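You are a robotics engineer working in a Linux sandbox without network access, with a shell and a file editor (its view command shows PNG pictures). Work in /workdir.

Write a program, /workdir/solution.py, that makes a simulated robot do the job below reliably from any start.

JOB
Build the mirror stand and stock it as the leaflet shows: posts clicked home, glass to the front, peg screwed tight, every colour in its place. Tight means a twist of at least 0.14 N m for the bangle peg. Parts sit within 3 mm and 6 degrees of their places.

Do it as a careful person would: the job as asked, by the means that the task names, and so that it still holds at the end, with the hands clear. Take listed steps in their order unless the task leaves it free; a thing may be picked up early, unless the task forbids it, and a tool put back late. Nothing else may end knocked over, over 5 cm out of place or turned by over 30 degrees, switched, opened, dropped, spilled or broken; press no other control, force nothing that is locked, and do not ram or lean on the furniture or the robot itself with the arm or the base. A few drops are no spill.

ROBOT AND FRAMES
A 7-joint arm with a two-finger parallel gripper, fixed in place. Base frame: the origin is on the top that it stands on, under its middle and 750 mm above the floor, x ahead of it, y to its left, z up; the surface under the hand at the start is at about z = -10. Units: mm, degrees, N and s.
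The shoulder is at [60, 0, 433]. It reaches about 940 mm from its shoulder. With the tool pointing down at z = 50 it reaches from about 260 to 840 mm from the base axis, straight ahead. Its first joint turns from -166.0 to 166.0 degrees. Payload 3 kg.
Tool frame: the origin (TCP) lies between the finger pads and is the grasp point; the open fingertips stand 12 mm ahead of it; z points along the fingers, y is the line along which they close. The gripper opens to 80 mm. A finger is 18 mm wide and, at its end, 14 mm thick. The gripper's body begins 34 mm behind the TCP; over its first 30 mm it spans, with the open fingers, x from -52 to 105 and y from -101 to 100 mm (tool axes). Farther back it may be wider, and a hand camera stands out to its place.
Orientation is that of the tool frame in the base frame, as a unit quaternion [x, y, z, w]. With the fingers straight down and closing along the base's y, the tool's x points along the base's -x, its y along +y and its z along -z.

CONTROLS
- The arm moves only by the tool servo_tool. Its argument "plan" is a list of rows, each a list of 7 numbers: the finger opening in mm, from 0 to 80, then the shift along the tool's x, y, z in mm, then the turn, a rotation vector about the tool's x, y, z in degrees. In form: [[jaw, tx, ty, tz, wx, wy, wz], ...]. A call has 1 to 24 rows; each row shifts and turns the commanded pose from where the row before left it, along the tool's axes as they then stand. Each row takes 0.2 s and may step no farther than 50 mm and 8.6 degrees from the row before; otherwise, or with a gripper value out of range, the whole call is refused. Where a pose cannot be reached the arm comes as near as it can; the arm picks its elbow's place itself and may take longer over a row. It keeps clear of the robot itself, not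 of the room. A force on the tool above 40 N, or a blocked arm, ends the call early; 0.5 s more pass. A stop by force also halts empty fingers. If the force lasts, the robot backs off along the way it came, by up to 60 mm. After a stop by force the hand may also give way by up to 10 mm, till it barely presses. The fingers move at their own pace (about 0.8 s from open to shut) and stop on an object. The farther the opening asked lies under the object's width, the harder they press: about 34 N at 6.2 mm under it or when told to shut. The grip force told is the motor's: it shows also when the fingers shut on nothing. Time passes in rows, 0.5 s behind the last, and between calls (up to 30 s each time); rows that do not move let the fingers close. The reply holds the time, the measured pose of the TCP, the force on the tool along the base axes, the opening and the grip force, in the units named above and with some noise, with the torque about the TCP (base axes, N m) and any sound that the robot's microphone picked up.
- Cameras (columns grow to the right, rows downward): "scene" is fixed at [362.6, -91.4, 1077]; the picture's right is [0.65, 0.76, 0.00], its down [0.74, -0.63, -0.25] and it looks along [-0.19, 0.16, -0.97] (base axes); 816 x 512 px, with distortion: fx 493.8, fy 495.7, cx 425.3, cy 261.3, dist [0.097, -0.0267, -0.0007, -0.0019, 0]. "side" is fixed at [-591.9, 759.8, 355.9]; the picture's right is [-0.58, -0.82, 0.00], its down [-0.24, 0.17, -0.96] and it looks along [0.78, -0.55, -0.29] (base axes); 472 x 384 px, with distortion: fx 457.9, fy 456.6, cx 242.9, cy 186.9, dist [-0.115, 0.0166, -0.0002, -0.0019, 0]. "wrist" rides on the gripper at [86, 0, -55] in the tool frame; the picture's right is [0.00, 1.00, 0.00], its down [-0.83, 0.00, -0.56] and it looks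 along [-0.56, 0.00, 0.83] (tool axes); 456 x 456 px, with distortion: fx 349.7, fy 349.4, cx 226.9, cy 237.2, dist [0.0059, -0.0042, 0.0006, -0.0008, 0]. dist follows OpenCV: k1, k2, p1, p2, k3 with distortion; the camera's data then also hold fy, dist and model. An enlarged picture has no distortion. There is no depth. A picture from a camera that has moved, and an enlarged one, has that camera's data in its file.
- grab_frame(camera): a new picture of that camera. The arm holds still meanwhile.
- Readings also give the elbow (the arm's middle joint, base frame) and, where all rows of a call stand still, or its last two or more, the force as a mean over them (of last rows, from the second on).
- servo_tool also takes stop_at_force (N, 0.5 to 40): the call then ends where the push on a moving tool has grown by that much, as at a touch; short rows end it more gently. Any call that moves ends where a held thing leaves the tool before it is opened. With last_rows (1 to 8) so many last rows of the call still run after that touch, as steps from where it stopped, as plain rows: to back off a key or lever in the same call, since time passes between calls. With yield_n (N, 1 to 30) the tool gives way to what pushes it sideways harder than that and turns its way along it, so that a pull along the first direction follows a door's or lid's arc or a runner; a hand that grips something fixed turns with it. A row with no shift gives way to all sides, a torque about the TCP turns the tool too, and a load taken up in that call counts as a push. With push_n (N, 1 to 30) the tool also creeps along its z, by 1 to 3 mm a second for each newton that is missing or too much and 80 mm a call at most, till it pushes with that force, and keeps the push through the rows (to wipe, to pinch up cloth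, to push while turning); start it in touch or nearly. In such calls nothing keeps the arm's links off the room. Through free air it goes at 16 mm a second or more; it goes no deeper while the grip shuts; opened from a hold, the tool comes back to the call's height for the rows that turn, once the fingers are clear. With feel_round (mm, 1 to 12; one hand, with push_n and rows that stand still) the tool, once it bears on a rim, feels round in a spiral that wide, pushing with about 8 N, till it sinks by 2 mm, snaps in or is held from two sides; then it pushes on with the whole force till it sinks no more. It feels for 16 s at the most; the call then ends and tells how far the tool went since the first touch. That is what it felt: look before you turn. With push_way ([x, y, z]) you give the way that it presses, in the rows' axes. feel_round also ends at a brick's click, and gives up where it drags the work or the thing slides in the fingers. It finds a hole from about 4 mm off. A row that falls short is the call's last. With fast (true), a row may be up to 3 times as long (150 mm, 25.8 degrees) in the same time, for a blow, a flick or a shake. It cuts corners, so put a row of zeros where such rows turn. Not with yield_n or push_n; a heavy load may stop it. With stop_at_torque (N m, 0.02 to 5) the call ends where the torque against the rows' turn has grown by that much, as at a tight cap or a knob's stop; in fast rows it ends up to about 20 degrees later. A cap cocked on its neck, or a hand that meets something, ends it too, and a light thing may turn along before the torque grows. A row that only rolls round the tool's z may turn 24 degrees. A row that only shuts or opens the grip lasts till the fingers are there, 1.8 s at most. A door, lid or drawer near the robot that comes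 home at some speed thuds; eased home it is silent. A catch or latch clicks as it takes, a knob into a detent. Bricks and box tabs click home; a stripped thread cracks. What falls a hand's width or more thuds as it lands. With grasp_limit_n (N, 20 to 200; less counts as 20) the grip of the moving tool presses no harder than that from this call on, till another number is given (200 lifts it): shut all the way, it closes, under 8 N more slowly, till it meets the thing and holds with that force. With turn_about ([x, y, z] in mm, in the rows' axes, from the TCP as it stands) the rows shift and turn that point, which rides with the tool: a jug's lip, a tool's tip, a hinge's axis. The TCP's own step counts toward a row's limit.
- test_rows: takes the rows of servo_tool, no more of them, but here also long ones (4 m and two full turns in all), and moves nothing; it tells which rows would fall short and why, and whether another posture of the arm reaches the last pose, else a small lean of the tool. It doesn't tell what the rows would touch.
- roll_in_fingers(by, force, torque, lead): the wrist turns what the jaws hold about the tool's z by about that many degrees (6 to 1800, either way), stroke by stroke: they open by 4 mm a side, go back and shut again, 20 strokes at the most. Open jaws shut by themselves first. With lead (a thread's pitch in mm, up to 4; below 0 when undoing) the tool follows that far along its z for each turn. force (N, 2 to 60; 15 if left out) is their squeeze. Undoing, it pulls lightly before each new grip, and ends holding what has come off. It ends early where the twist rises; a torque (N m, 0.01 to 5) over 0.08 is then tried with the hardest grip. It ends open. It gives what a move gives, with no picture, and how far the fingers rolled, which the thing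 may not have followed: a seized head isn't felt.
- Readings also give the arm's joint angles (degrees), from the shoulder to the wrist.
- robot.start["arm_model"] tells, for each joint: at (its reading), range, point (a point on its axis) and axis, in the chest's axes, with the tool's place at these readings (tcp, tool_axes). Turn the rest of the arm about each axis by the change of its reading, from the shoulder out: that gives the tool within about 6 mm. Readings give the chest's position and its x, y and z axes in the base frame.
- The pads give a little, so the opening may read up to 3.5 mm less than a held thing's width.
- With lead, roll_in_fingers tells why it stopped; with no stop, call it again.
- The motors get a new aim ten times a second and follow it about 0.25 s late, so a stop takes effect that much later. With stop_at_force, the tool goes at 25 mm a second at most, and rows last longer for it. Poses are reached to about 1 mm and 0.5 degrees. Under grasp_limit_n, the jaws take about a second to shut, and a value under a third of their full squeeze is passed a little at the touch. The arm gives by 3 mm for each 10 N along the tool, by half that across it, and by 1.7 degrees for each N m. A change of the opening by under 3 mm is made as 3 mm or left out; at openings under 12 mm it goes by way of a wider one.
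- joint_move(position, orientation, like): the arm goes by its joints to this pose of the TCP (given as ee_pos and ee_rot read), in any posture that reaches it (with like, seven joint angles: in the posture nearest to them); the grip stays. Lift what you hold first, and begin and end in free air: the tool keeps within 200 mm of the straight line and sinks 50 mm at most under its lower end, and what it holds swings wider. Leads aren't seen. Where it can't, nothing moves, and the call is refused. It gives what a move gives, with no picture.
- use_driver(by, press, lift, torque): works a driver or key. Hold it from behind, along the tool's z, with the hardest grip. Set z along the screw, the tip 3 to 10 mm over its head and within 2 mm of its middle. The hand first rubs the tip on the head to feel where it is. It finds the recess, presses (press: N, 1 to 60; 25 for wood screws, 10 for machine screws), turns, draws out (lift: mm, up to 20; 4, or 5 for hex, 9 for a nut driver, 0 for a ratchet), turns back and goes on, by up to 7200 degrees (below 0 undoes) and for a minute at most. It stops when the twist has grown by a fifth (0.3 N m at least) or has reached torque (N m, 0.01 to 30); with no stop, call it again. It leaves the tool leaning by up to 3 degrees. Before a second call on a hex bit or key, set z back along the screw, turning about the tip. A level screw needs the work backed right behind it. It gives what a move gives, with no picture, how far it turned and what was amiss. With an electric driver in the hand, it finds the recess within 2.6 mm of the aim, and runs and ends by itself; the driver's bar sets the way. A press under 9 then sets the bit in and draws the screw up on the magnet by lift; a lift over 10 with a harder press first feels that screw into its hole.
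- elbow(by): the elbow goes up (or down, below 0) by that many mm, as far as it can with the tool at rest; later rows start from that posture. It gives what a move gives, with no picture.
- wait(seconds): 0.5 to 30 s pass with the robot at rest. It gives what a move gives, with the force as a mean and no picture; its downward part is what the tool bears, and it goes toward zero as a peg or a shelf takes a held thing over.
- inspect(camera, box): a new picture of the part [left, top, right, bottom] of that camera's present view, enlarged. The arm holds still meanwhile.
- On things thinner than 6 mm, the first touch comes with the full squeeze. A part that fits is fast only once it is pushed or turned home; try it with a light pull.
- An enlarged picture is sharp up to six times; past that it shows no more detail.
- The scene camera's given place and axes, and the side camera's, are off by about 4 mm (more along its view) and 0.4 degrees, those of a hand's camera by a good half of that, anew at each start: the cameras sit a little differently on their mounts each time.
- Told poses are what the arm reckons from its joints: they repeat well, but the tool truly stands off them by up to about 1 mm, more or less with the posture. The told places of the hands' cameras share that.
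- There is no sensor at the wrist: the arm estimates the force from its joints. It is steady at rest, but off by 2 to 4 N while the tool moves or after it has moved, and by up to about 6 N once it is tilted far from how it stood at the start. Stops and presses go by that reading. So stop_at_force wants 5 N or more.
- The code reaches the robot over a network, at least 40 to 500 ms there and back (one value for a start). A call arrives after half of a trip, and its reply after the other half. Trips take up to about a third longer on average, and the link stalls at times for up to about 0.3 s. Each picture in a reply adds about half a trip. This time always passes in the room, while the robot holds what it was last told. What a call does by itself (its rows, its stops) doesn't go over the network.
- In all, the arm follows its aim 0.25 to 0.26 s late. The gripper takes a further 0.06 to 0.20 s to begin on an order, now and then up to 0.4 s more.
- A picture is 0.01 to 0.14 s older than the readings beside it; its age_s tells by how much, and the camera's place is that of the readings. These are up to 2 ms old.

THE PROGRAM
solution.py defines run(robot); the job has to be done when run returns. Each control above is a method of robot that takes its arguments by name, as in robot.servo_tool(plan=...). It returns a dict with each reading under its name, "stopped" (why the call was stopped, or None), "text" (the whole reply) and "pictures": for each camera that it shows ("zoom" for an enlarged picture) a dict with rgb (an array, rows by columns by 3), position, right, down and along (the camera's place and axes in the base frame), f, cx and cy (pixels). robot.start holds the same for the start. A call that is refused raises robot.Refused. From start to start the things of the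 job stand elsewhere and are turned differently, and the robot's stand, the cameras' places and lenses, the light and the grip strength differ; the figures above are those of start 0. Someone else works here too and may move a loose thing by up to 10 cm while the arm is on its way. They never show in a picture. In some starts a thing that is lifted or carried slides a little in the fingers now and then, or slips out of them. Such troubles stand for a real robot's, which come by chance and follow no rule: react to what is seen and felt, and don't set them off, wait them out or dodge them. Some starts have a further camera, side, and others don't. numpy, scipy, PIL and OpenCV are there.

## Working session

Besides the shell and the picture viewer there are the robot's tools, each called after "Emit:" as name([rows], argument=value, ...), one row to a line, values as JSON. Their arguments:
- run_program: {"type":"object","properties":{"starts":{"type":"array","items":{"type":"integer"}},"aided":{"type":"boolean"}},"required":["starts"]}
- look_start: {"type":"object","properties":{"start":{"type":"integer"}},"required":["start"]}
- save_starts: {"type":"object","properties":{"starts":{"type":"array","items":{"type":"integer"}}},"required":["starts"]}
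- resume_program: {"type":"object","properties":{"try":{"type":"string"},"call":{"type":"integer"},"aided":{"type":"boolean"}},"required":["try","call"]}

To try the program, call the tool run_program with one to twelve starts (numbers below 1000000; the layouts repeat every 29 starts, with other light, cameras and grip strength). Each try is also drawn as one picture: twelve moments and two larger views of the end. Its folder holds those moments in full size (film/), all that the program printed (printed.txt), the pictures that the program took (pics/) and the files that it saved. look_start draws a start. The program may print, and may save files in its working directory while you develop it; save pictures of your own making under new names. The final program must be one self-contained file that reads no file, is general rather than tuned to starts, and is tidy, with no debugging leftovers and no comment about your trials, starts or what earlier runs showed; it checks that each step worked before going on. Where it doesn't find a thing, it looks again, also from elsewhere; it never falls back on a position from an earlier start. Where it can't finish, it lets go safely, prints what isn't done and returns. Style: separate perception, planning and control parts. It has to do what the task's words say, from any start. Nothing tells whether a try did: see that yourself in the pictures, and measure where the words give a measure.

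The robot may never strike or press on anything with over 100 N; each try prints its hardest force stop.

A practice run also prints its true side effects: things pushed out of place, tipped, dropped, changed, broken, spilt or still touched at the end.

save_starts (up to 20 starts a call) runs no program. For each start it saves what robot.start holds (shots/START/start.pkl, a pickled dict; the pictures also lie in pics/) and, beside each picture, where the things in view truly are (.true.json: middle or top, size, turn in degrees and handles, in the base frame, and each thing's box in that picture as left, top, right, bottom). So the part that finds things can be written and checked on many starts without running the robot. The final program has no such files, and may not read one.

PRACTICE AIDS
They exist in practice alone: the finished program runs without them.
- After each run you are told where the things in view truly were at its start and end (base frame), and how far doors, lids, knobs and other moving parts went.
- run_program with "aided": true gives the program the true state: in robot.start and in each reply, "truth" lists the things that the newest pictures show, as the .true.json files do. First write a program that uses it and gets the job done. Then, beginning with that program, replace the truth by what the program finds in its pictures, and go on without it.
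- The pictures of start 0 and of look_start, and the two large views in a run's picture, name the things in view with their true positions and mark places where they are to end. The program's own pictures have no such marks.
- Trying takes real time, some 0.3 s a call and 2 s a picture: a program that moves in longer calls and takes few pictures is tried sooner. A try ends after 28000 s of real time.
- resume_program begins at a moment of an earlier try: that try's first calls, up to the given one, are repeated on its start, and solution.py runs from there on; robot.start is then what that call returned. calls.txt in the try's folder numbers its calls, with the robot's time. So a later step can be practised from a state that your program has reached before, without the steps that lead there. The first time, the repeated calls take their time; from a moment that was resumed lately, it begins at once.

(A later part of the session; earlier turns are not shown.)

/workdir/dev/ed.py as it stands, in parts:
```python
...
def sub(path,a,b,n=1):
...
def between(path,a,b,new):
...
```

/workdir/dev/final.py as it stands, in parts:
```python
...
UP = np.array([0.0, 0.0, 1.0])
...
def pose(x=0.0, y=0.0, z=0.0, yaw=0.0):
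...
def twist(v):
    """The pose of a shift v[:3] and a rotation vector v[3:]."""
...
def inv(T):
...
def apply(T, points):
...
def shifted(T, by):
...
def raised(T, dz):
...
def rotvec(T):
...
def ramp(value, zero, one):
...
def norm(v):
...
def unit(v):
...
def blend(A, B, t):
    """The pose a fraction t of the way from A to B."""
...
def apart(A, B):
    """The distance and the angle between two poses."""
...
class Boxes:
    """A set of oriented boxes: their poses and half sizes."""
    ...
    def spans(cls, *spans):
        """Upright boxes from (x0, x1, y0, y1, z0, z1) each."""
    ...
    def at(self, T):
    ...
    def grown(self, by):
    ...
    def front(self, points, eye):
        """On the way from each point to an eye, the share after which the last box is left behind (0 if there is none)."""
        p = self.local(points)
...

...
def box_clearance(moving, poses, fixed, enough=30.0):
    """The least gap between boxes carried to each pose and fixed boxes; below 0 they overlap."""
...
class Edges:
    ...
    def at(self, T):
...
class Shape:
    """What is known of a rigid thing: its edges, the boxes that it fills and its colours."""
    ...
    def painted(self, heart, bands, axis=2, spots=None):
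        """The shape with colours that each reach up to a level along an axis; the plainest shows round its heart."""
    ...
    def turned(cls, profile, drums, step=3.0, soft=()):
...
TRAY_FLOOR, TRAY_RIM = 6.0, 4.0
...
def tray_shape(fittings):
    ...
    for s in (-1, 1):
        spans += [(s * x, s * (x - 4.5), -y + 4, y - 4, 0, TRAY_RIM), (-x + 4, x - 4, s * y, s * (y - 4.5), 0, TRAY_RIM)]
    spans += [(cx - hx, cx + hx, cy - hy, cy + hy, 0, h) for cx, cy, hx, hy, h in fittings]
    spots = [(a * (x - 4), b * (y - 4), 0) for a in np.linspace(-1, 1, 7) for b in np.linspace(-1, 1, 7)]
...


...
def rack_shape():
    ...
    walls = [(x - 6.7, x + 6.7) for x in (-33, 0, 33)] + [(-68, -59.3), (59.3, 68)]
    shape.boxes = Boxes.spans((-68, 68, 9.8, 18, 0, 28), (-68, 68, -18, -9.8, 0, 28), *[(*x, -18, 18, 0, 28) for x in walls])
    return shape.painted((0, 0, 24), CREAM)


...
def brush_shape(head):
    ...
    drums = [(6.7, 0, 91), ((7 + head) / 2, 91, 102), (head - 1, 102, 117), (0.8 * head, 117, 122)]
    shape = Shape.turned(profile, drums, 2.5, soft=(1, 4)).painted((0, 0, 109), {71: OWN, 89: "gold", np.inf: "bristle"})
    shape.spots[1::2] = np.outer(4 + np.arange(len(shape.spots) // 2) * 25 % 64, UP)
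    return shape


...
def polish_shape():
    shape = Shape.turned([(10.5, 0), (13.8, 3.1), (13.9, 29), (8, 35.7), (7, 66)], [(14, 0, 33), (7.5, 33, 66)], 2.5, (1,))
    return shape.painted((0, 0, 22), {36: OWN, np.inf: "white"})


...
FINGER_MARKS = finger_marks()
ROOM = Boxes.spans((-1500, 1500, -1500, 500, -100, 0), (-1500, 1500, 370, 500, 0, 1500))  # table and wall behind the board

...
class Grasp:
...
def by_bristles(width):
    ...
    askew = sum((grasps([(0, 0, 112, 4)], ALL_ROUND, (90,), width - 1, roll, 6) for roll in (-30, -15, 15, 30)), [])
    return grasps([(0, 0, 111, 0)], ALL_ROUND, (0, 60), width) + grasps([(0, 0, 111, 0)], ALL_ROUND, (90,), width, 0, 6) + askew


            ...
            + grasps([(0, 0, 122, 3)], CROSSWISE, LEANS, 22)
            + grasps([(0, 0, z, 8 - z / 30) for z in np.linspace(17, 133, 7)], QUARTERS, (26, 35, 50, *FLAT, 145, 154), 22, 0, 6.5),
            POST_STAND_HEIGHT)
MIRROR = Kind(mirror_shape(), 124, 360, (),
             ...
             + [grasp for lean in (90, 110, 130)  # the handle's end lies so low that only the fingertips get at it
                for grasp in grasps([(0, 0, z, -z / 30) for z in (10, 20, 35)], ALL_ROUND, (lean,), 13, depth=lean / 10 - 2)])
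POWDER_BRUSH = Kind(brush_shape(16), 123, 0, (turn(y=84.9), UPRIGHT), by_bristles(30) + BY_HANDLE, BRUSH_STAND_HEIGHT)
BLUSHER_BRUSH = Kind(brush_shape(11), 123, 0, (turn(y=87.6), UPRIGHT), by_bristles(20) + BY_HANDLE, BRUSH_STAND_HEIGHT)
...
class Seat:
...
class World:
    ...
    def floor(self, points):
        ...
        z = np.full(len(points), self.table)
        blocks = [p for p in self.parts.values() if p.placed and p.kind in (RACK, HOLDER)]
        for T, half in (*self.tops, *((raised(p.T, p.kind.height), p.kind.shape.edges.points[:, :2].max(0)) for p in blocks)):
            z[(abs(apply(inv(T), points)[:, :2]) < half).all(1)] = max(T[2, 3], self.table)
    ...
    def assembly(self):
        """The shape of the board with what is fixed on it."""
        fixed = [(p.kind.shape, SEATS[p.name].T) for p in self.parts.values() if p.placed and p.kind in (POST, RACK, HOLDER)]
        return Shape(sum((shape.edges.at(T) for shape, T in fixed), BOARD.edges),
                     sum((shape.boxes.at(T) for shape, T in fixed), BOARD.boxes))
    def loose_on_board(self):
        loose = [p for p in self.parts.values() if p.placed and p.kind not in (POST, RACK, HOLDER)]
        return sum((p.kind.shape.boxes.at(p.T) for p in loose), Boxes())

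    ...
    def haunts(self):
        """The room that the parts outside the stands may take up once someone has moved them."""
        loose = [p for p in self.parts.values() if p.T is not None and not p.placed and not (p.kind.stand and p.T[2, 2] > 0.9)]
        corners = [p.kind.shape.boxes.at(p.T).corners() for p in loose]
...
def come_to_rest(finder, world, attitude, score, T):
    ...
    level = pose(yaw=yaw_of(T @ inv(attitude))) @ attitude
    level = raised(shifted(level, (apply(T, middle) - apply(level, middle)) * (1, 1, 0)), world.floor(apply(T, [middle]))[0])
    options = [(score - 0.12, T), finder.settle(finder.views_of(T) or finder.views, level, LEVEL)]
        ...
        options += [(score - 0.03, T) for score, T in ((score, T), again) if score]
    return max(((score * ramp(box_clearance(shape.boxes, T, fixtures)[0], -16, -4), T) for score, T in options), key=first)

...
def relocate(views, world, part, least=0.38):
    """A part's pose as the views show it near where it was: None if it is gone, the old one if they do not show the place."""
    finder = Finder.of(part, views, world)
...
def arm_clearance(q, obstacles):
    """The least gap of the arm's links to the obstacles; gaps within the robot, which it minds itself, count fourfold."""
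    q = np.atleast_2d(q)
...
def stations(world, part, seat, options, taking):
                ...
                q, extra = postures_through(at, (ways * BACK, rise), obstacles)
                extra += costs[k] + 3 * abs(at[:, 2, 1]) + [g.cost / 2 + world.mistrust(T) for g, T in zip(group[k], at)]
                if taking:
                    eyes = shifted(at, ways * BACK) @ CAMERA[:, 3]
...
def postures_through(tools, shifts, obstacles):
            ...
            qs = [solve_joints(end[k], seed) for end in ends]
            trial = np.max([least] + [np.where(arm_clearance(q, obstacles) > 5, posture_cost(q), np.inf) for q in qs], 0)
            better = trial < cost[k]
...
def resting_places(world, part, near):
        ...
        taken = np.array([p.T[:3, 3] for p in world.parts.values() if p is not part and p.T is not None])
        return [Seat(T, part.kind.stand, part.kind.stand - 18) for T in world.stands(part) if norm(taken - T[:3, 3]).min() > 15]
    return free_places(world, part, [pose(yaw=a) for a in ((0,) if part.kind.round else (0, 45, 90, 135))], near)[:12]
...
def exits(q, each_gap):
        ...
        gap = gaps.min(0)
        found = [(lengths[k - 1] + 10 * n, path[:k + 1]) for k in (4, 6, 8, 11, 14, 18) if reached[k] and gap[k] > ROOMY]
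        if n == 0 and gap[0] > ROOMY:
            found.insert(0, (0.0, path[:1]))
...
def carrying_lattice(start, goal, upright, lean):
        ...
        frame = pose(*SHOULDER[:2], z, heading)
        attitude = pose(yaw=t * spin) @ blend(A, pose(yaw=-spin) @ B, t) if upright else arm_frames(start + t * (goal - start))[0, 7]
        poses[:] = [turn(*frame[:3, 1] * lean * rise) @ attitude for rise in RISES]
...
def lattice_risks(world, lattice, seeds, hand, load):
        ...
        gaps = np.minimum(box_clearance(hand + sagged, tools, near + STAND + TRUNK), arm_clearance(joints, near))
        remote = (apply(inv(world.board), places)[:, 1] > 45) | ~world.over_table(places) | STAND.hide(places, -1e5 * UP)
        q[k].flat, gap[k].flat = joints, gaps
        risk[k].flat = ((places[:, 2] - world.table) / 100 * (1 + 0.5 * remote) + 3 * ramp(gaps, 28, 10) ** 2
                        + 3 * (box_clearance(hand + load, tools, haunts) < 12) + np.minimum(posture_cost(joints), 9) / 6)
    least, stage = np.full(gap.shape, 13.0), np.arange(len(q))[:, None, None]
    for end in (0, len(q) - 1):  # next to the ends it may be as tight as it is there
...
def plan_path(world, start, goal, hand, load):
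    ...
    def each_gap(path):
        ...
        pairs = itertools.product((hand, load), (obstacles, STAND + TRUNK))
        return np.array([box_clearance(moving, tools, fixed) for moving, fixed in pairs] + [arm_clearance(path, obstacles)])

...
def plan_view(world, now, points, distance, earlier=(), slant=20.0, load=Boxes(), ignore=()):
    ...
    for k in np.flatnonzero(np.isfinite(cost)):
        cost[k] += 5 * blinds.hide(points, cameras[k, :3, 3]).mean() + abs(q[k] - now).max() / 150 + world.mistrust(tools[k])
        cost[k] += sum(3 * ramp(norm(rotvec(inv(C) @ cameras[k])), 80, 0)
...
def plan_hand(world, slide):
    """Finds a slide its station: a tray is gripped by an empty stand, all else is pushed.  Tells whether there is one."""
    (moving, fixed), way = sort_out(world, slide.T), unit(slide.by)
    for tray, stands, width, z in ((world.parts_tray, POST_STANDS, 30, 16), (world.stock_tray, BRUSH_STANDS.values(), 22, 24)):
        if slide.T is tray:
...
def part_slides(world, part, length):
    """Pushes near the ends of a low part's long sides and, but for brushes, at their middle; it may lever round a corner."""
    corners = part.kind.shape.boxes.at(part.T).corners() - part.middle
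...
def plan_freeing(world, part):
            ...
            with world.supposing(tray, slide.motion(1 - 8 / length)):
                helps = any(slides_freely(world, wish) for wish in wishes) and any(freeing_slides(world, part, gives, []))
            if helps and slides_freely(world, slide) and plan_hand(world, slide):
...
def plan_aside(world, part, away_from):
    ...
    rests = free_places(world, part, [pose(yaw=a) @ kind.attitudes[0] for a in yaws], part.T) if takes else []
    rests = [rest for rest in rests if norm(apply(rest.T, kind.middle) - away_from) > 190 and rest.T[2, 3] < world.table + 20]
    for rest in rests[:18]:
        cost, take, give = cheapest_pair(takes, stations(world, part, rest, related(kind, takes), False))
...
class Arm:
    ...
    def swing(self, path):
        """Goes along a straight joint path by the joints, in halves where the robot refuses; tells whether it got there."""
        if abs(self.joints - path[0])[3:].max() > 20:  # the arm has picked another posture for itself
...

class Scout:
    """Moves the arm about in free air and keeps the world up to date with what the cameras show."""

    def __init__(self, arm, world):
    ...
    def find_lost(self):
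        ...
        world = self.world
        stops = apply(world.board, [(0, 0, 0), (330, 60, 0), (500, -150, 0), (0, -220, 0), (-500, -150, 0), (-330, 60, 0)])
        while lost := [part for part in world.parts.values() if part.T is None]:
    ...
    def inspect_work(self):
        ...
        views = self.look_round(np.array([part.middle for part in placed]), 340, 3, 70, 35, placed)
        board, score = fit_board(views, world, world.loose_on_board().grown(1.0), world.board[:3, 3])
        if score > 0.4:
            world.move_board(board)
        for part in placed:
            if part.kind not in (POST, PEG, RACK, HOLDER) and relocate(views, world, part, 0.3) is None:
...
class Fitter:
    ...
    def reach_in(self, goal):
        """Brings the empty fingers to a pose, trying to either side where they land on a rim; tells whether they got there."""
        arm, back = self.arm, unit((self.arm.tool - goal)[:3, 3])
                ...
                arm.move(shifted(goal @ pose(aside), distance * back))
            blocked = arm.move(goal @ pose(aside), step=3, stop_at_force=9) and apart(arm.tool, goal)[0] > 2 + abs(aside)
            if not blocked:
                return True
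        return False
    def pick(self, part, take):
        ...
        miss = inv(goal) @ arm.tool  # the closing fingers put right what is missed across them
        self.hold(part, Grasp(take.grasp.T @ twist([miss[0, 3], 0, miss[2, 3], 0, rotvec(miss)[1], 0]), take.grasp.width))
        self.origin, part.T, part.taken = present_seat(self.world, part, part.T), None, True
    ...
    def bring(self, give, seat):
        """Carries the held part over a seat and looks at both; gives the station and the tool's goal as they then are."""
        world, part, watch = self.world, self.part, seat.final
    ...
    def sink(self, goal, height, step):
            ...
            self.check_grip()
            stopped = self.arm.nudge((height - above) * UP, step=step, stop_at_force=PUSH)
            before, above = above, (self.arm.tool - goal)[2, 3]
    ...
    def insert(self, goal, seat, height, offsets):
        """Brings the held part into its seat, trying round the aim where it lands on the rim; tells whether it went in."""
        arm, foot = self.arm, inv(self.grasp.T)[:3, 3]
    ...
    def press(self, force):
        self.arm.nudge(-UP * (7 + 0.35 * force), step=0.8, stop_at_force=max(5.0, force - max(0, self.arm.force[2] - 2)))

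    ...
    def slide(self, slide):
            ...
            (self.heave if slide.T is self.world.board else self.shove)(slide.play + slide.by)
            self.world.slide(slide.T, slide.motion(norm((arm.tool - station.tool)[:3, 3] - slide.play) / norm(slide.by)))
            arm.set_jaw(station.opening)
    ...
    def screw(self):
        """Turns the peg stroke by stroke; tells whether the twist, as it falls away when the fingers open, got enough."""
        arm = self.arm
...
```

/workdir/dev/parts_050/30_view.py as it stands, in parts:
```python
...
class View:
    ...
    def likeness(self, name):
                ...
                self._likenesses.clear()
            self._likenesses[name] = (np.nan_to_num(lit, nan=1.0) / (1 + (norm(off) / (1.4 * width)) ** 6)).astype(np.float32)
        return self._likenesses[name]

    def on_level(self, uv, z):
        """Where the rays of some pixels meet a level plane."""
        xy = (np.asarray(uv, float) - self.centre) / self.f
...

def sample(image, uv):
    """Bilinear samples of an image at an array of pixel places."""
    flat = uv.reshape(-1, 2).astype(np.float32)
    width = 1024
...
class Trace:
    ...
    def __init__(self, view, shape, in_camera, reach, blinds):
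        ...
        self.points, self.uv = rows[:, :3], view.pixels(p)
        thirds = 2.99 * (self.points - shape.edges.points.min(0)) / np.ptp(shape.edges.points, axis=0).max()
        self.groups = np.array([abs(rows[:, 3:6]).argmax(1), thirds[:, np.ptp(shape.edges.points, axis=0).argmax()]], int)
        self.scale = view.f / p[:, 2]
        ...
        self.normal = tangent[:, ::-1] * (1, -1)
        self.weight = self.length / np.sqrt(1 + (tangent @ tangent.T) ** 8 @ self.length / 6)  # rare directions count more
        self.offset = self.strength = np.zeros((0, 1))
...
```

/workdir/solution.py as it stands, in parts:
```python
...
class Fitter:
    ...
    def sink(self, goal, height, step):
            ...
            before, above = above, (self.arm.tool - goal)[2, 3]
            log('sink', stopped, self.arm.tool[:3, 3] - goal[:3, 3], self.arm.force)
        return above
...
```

```bash
cd /workdir/dev && python3 - <<'EOF'
from ed import *
sub('10','''"""On the way from each point to an eye, the share after which the last box is left behind (0 if there is none)."""''',
'''"""On the way from each point to an eye, the share after which the last box is left behind (0 for none)."""''')
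sub('20','''0, TRAY_RIM), (-x + 4, x - 4, s * y''','''0, TRAY_RIM),
                  (-x + 4, x - 4, s * y''')
sub('20','''(-68, 68, -18, -9.8, 0, 28), *[(*x''','''(-68, 68, -18, -9.8, 0, 28),
                              *[(*x''')
sub('20','''soft=(1, 4)).painted((0, 0, 109)''','''soft=(1, 4))
    shape = shape.painted((0, 0, 109)''')
sub('20','''    shape = Shape.turned([(10.5, 0), (13.8, 3.1), (13.9, 29), (8, 35.7), (7, 66)], [(14''','''    profile = [(10.5, 0), (13.8, 3.1), (13.9, 29), (8, 35.7), (7, 66)]
    shape = Shape.turned(profile, [(14''')
sub('20','''ROOM = Boxes.spans((-1500, 1500, -1500, 500, -100, 0), (-1500, 1500, 370, 500, 0, 1500))  # table and wall behind the board''',
'''ROOM = Boxes.spans((-1500, 1500, -1500, 500, -100, 0), (-1500, 1500, 370, 500, 0, 1500))  # the table and the wall''')
sub('20','''    return grasps([(0, 0, 111, 0)], ALL_ROUND, (0, 60), width) + grasps([(0, 0, 111, 0)], ALL_ROUND, (90,), width, 0, 6) + askew''',
'''    head = [(0, 0, 111, 0)]
    return grasps(head, ALL_ROUND, (0, 60), width) + grasps(head, ALL_ROUND, (90,), width, 0, 6) + askew''')
sub('20','''7)], QUARTERS, (26, 35''','''7)],
                     QUARTERS, (26, 35''')
sub('20','''for z in (10, 20, 35)], ALL_ROUND''','''for z in (10, 20, 35)],
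                                    ALL_ROUND''')
sub('20','''        blocks = [p for p in self.parts.values() if p.placed and p.kind in (RACK, HOLDER)]
        for T, half in (*self.tops, *((raised(p.T, p.kind.height), p.kind.shape.edges.points[:, :2].max(0)) for p in blocks)):''',
'''        blocks = [(raised(p.T, p.kind.height), p.kind.shape.edges.points[:, :2].max(0))
                  for p in self.parts.values() if p.placed and p.kind in (RACK, HOLDER)]
        for T, half in (*self.tops, *blocks):''')
sub('20','''SEATS[p.name].T) for p in self.parts.values() if p.placed and p.kind in (POST''','''SEATS[p.name].T)
                 for p in self.parts.values() if p.placed and p.kind in (POST''')
sub('20','''loose = [p for p in self.parts.values() if p.T is not None and not p.placed and not (p.kind.stand''','''loose = [p for p in self.parts.values()
                 if p.T is not None and not p.placed and not (p.kind.stand''')
sub('30','''            self._likenesses[name] = (np.nan_to_num(lit, nan=1.0) / (1 + (norm(off) / (1.4 * width)) ** 6)).astype(np.float32)''',
'''            self._likenesses[name] = np.float32(np.nan_to_num(lit, nan=1.0) / (1 + (norm(off) / (1.4 * width)) ** 6))''')
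sub('30','''        thirds = 2.99 * (self.points - shape.edges.points.min(0)) / np.ptp(shape.edges.points, axis=0).max()
        self.groups = np.array([abs(rows[:, 3:6]).argmax(1), thirds[:, np.ptp(shape.edges.points, axis=0).argmax()]], int)''',
'''        size = np.ptp(shape.edges.points, axis=0)
        thirds = 2.99 * (self.points - shape.edges.points.min(0)) / size.max()
        self.groups = np.array([abs(rows[:, 3:6]).argmax(1), thirds[:, size.argmax()]], int)''')
sub('30','''        self.weight = self.length / np.sqrt(1 + (tangent @ tangent.T) ** 8 @ self.length / 6)  # rare directions count more''',
'''        parallel = (tangent @ tangent.T) ** 8 @ self.length
        self.weight = self.length / np.sqrt(1 + parallel / 6)  # rare directions count more''')
between('30','''
    def on_level(self''','''

def sample(''','')
sub('34','''    level = raised(shifted(level, (apply(T, middle) - apply(level, middle)) * (1, 1, 0)), world.floor(apply(T, [middle]))[0])''',
'''    level = shifted(level, (apply(T, middle) - apply(level, middle)) * (1, 1, 0))
    level = raised(level, world.floor(apply(T, [middle]))[0])''')
sub('34','''    return max(((score * ramp(box_clearance(shape.boxes, T, fixtures)[0], -16, -4), T) for score, T in options), key=first)''',
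'''    options = [(score * ramp(box_clearance(shape.boxes, T, fixtures)[0], -16, -4), T) for score, T in options]
    return max(options, key=first)''')
sub('34','''"""A part's pose as the views show it near where it was: None if it is gone, the old one if they do not show the place."""''',
'''"""A part's pose near where it was: None if it is gone, the old one if the views do not show the place."""''')
sub('50','''"""The least gap of the arm's links to the obstacles; gaps within the robot, which it minds itself, count fourfold."""''',
'''"""The least gap of the links to the obstacles; gaps within the robot, which it minds itself, count fourfold."""''')
sub('52','''                extra += costs[k] + 3 * abs(at[:, 2, 1]) + [g.cost''','''                extra += costs[k] + 3 * abs(at[:, 2, 1])
                extra += [g.cost''')
sub('52','''            trial = np.max([least] + [np.where(arm_clearance(q, obstacles) > 5, posture_cost(q), np.inf) for q in qs], 0)''',
'''            costs = [np.where(arm_clearance(q, obstacles) > 5, posture_cost(q), np.inf) for q in qs]
            trial = np.max([least] + costs, 0)''')
sub('52','''        return [Seat(T, part.kind.stand, part.kind.stand - 18) for T in world.stands(part) if norm(taken - T[:3, 3]).min() > 15]''',
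'''        empty = [T for T in world.stands(part) if norm(taken - T[:3, 3]).min() > 15]
        return [Seat(T, part.kind.stand, part.kind.stand - 18) for T in empty]''')
sub('52','''path[:k + 1]) for k in (4, 6''','''path[:k + 1])
                 for k in (4, 6''')
sub('52','''        attitude = pose(yaw=t * spin) @ blend(A, pose(yaw=-spin) @ B, t) if upright else arm_frames(start + t * (goal - start))[0, 7]''',
'''        if upright:
            attitude = pose(yaw=t * spin) @ blend(A, pose(yaw=-spin) @ B, t)
        else:
            attitude = arm_frames(start + t * (goal - start))[0, 7]''')
sub('52','''        remote = (apply(inv(world.board), places)[:, 1] > 45) | ~world''','''        behind = apply(inv(world.board), places)[:, 1] > 45
        remote = behind | ~world''')
sub('52','''haunts) < 12) + np.minimum''','''haunts) < 12)
                        + np.minimum''')
sub('52','''        return np.array([box_clearance(moving, tools, fixed) for moving, fixed in pairs] + [arm_clearance(path, obstacles)])''',
'''        gaps = [box_clearance(moving, tools, fixed) for moving, fixed in pairs]
        return np.array(gaps + [arm_clearance(path, obstacles)])''')
sub('52','''.mean() + abs(q[k] - now).max() / 150''','''.mean()
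        cost[k] += abs(q[k] - now).max() / 150''')
sub('54','''"""Finds a slide its station: a tray is gripped by an empty stand, all else is pushed.  Tells whether there is one."""
    (moving, fixed), way = sort_out(world, slide.T), unit(slide.by)
    for tray, stands, width, z in ((world.parts_tray, POST_STANDS, 30, 16), (world.stock_tray, BRUSH_STANDS.values(), 22, 24)):''',
'''"""Finds a slide its station and tells whether there is one: a tray is gripped by a stand, all else is pushed."""
    fixed, way = sort_out(world, slide.T)[1], unit(slide.by)
    handles = (world.parts_tray, POST_STANDS, 30, 16), (world.stock_tray, BRUSH_STANDS.values(), 22, 24)
    for tray, stands, width, z in handles:''')
sub('54','''                helps = any(slides_freely(world, wish) for wish in wishes) and any(freeing_slides(world, part, gives, []))''',
'''                helps = (any(slides_freely(world, wish) for wish in wishes)
                         and any(freeing_slides(world, part, gives, [])))''')
sub('54','''    rests = [rest for rest in rests if norm(''','''    rests = [rest for rest in rests
             if norm(''')
sub('54','''"""Pushes near the ends of a low part's long sides and, but for brushes, at their middle; it may lever round a corner."""''',
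'''"""Pushes near the ends of a low part's long sides and, but for brushes, at their middle."""''')
sub('60','''"""Goes along a straight joint path by the joints, in halves where the robot refuses; tells whether it got there."""''',
'''"""Goes along a straight joint path, in halves where the robot refuses; tells whether it got there."""''')
sub('62','''        stops = apply(world.board, [(0, 0, 0), (330, 60, 0), (500, -150, 0), (0, -220, 0), (-500, -150, 0), (-330, 60, 0)])''',
'''        stops = apply(world.board, SEARCH_STOPS)''')
sub('62','''

class Scout:''','''

SEARCH_STOPS = [(0, 0, 0), (330, 60, 0), (500, -150, 0), (0, -220, 0), (-500, -150, 0), (-330, 60, 0)]  # from the board


class Scout:''')
sub('64','''"""Brings the empty fingers to a pose, trying to either side where they land on a rim; tells whether they got there."""''',
'''"""Brings the empty fingers to a pose, trying aside where they land on a rim; tells whether they got there."""''')
sub('64','''            blocked = arm.move(goal @ pose(aside), step=3, stop_at_force=9) and apart(arm.tool, goal)[0] > 2 + abs(aside)
            log('at grasp', blocked, (inv(goal) @ arm.tool)[:3, 3], rotvec(inv(goal) @ arm.tool))
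            if not blocked:''','''            stopped = arm.move(goal @ pose(aside), step=3, stop_at_force=9)
            log('at grasp', stopped, (inv(goal) @ arm.tool)[:3, 3], rotvec(inv(goal) @ arm.tool))
            if not stopped or apart(arm.tool, goal)[0] <= 2 + abs(aside):''')
sub('64','''        self.hold(part, Grasp(take.grasp.T @ twist([miss[0, 3], 0, miss[2, 3], 0, rotvec(miss)[1], 0]), take.grasp.width))''',
'''        miss = twist([miss[0, 3], 0, miss[2, 3], 0, rotvec(miss)[1], 0])
        self.hold(part, Grasp(take.grasp.T @ miss, take.grasp.width))''')
sub('64','''gives the station and the tool's goal as they then are."""''','''gives the station and the tool's goal."""''')
sub('64','''"""Brings the held part into its seat, trying round the aim where it lands on the rim; tells whether it went in."""''',
'''"""Brings the held part into its seat, trying aside where it lands on the rim; tells whether it went in."""''')
sub('64','''        self.arm.nudge(-UP * (7 + 0.35 * force), step=0.8, stop_at_force=max(5.0, force - max(0, self.arm.force[2] - 2)))''',
'''        missing = force - max(0, self.arm.force[2] - 2)
        self.arm.nudge(-UP * (7 + 0.35 * force), step=0.8, stop_at_force=max(5.0, missing))''')
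sub('64','''            self.world.slide(slide.T, slide.motion(norm((arm.tool - station.tool)[:3, 3] - slide.play) / norm(slide.by)))''',
'''            share = norm((arm.tool - station.tool)[:3, 3] - slide.play) / norm(slide.by)
            self.world.slide(slide.T, slide.motion(share))''')
sub('64','''"""Turns the peg stroke by stroke; tells whether the twist, as it falls away when the fingers open, got enough."""''',
'''"""Turns the peg stroke by stroke; it is tight if enough twist falls away when the fingers open."""''')
sub('64','''            stopped = self.arm.nudge((height - above)''','''            self.arm.nudge((height - above)''')
sub('64','''log('sink', stopped,''','''log('sink', bool(self.arm.reading['stopped']),''')
sub('62','''world.loose_on_board().grown(1.0), world.board[:3, 3])
        if score > 0.4:
            world.move_board(board)
        keep('final\'''','''world.loose_on_board().grown(1.0), world.board[:3, 3])
        if score > 0.4:
            world.move_board(board)
        keep('final\'''')
EOF
python3 build.py final; python3 unused.py; awk 'length>120' final.py; grep -n "on_level" -r parts; sed -n 92,108p parts/30_view.py; wc /workdir/solution.py; grep -n "log(\|keep(\|mark(" /workdir/solution.py
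```

```text
def run
        if name not in self._likenesses:
            a, b, width, darkest, lightest = COLOURS[name]
            colour, along = self.colour - self.white, np.subtract(b, a)
            light, off = colour[..., 0], colour[..., 1:] - a
            off -= np.clip(off @ along / (along @ along), 0, 1)[..., None] * along
            lit = ramp(light, darkest - 0.3, darkest) * ramp(light, lightest + 0.3, lightest)
            if len(self._likenesses) > 3:
                self._likenesses.clear()
            self._likenesses[name] = np.float32(np.nan_to_num(lit, nan=1.0) / (1 + (norm(off) / (1.4 * width)) ** 6))
        return self._likenesses[name]


def sample(image, uv):
    """Bilinear samples of an image at an array of pixel places."""
    flat = uv.reshape(-1, 2).astype(np.float32)
    width = 1024
    grid = np.pad(flat, ((0, -len(flat) % width), (0, 0))).reshape(-1, width, 2)
  2978  18721 147049 /workdir/solution.py
280:# Each colour is a stretch in the plane of log(red / green) and log(green / blue), as against
810:    log = np.log(rgb + 4.0)
826:        self.log = np.log(self.blurred(0.9) + 12)
```

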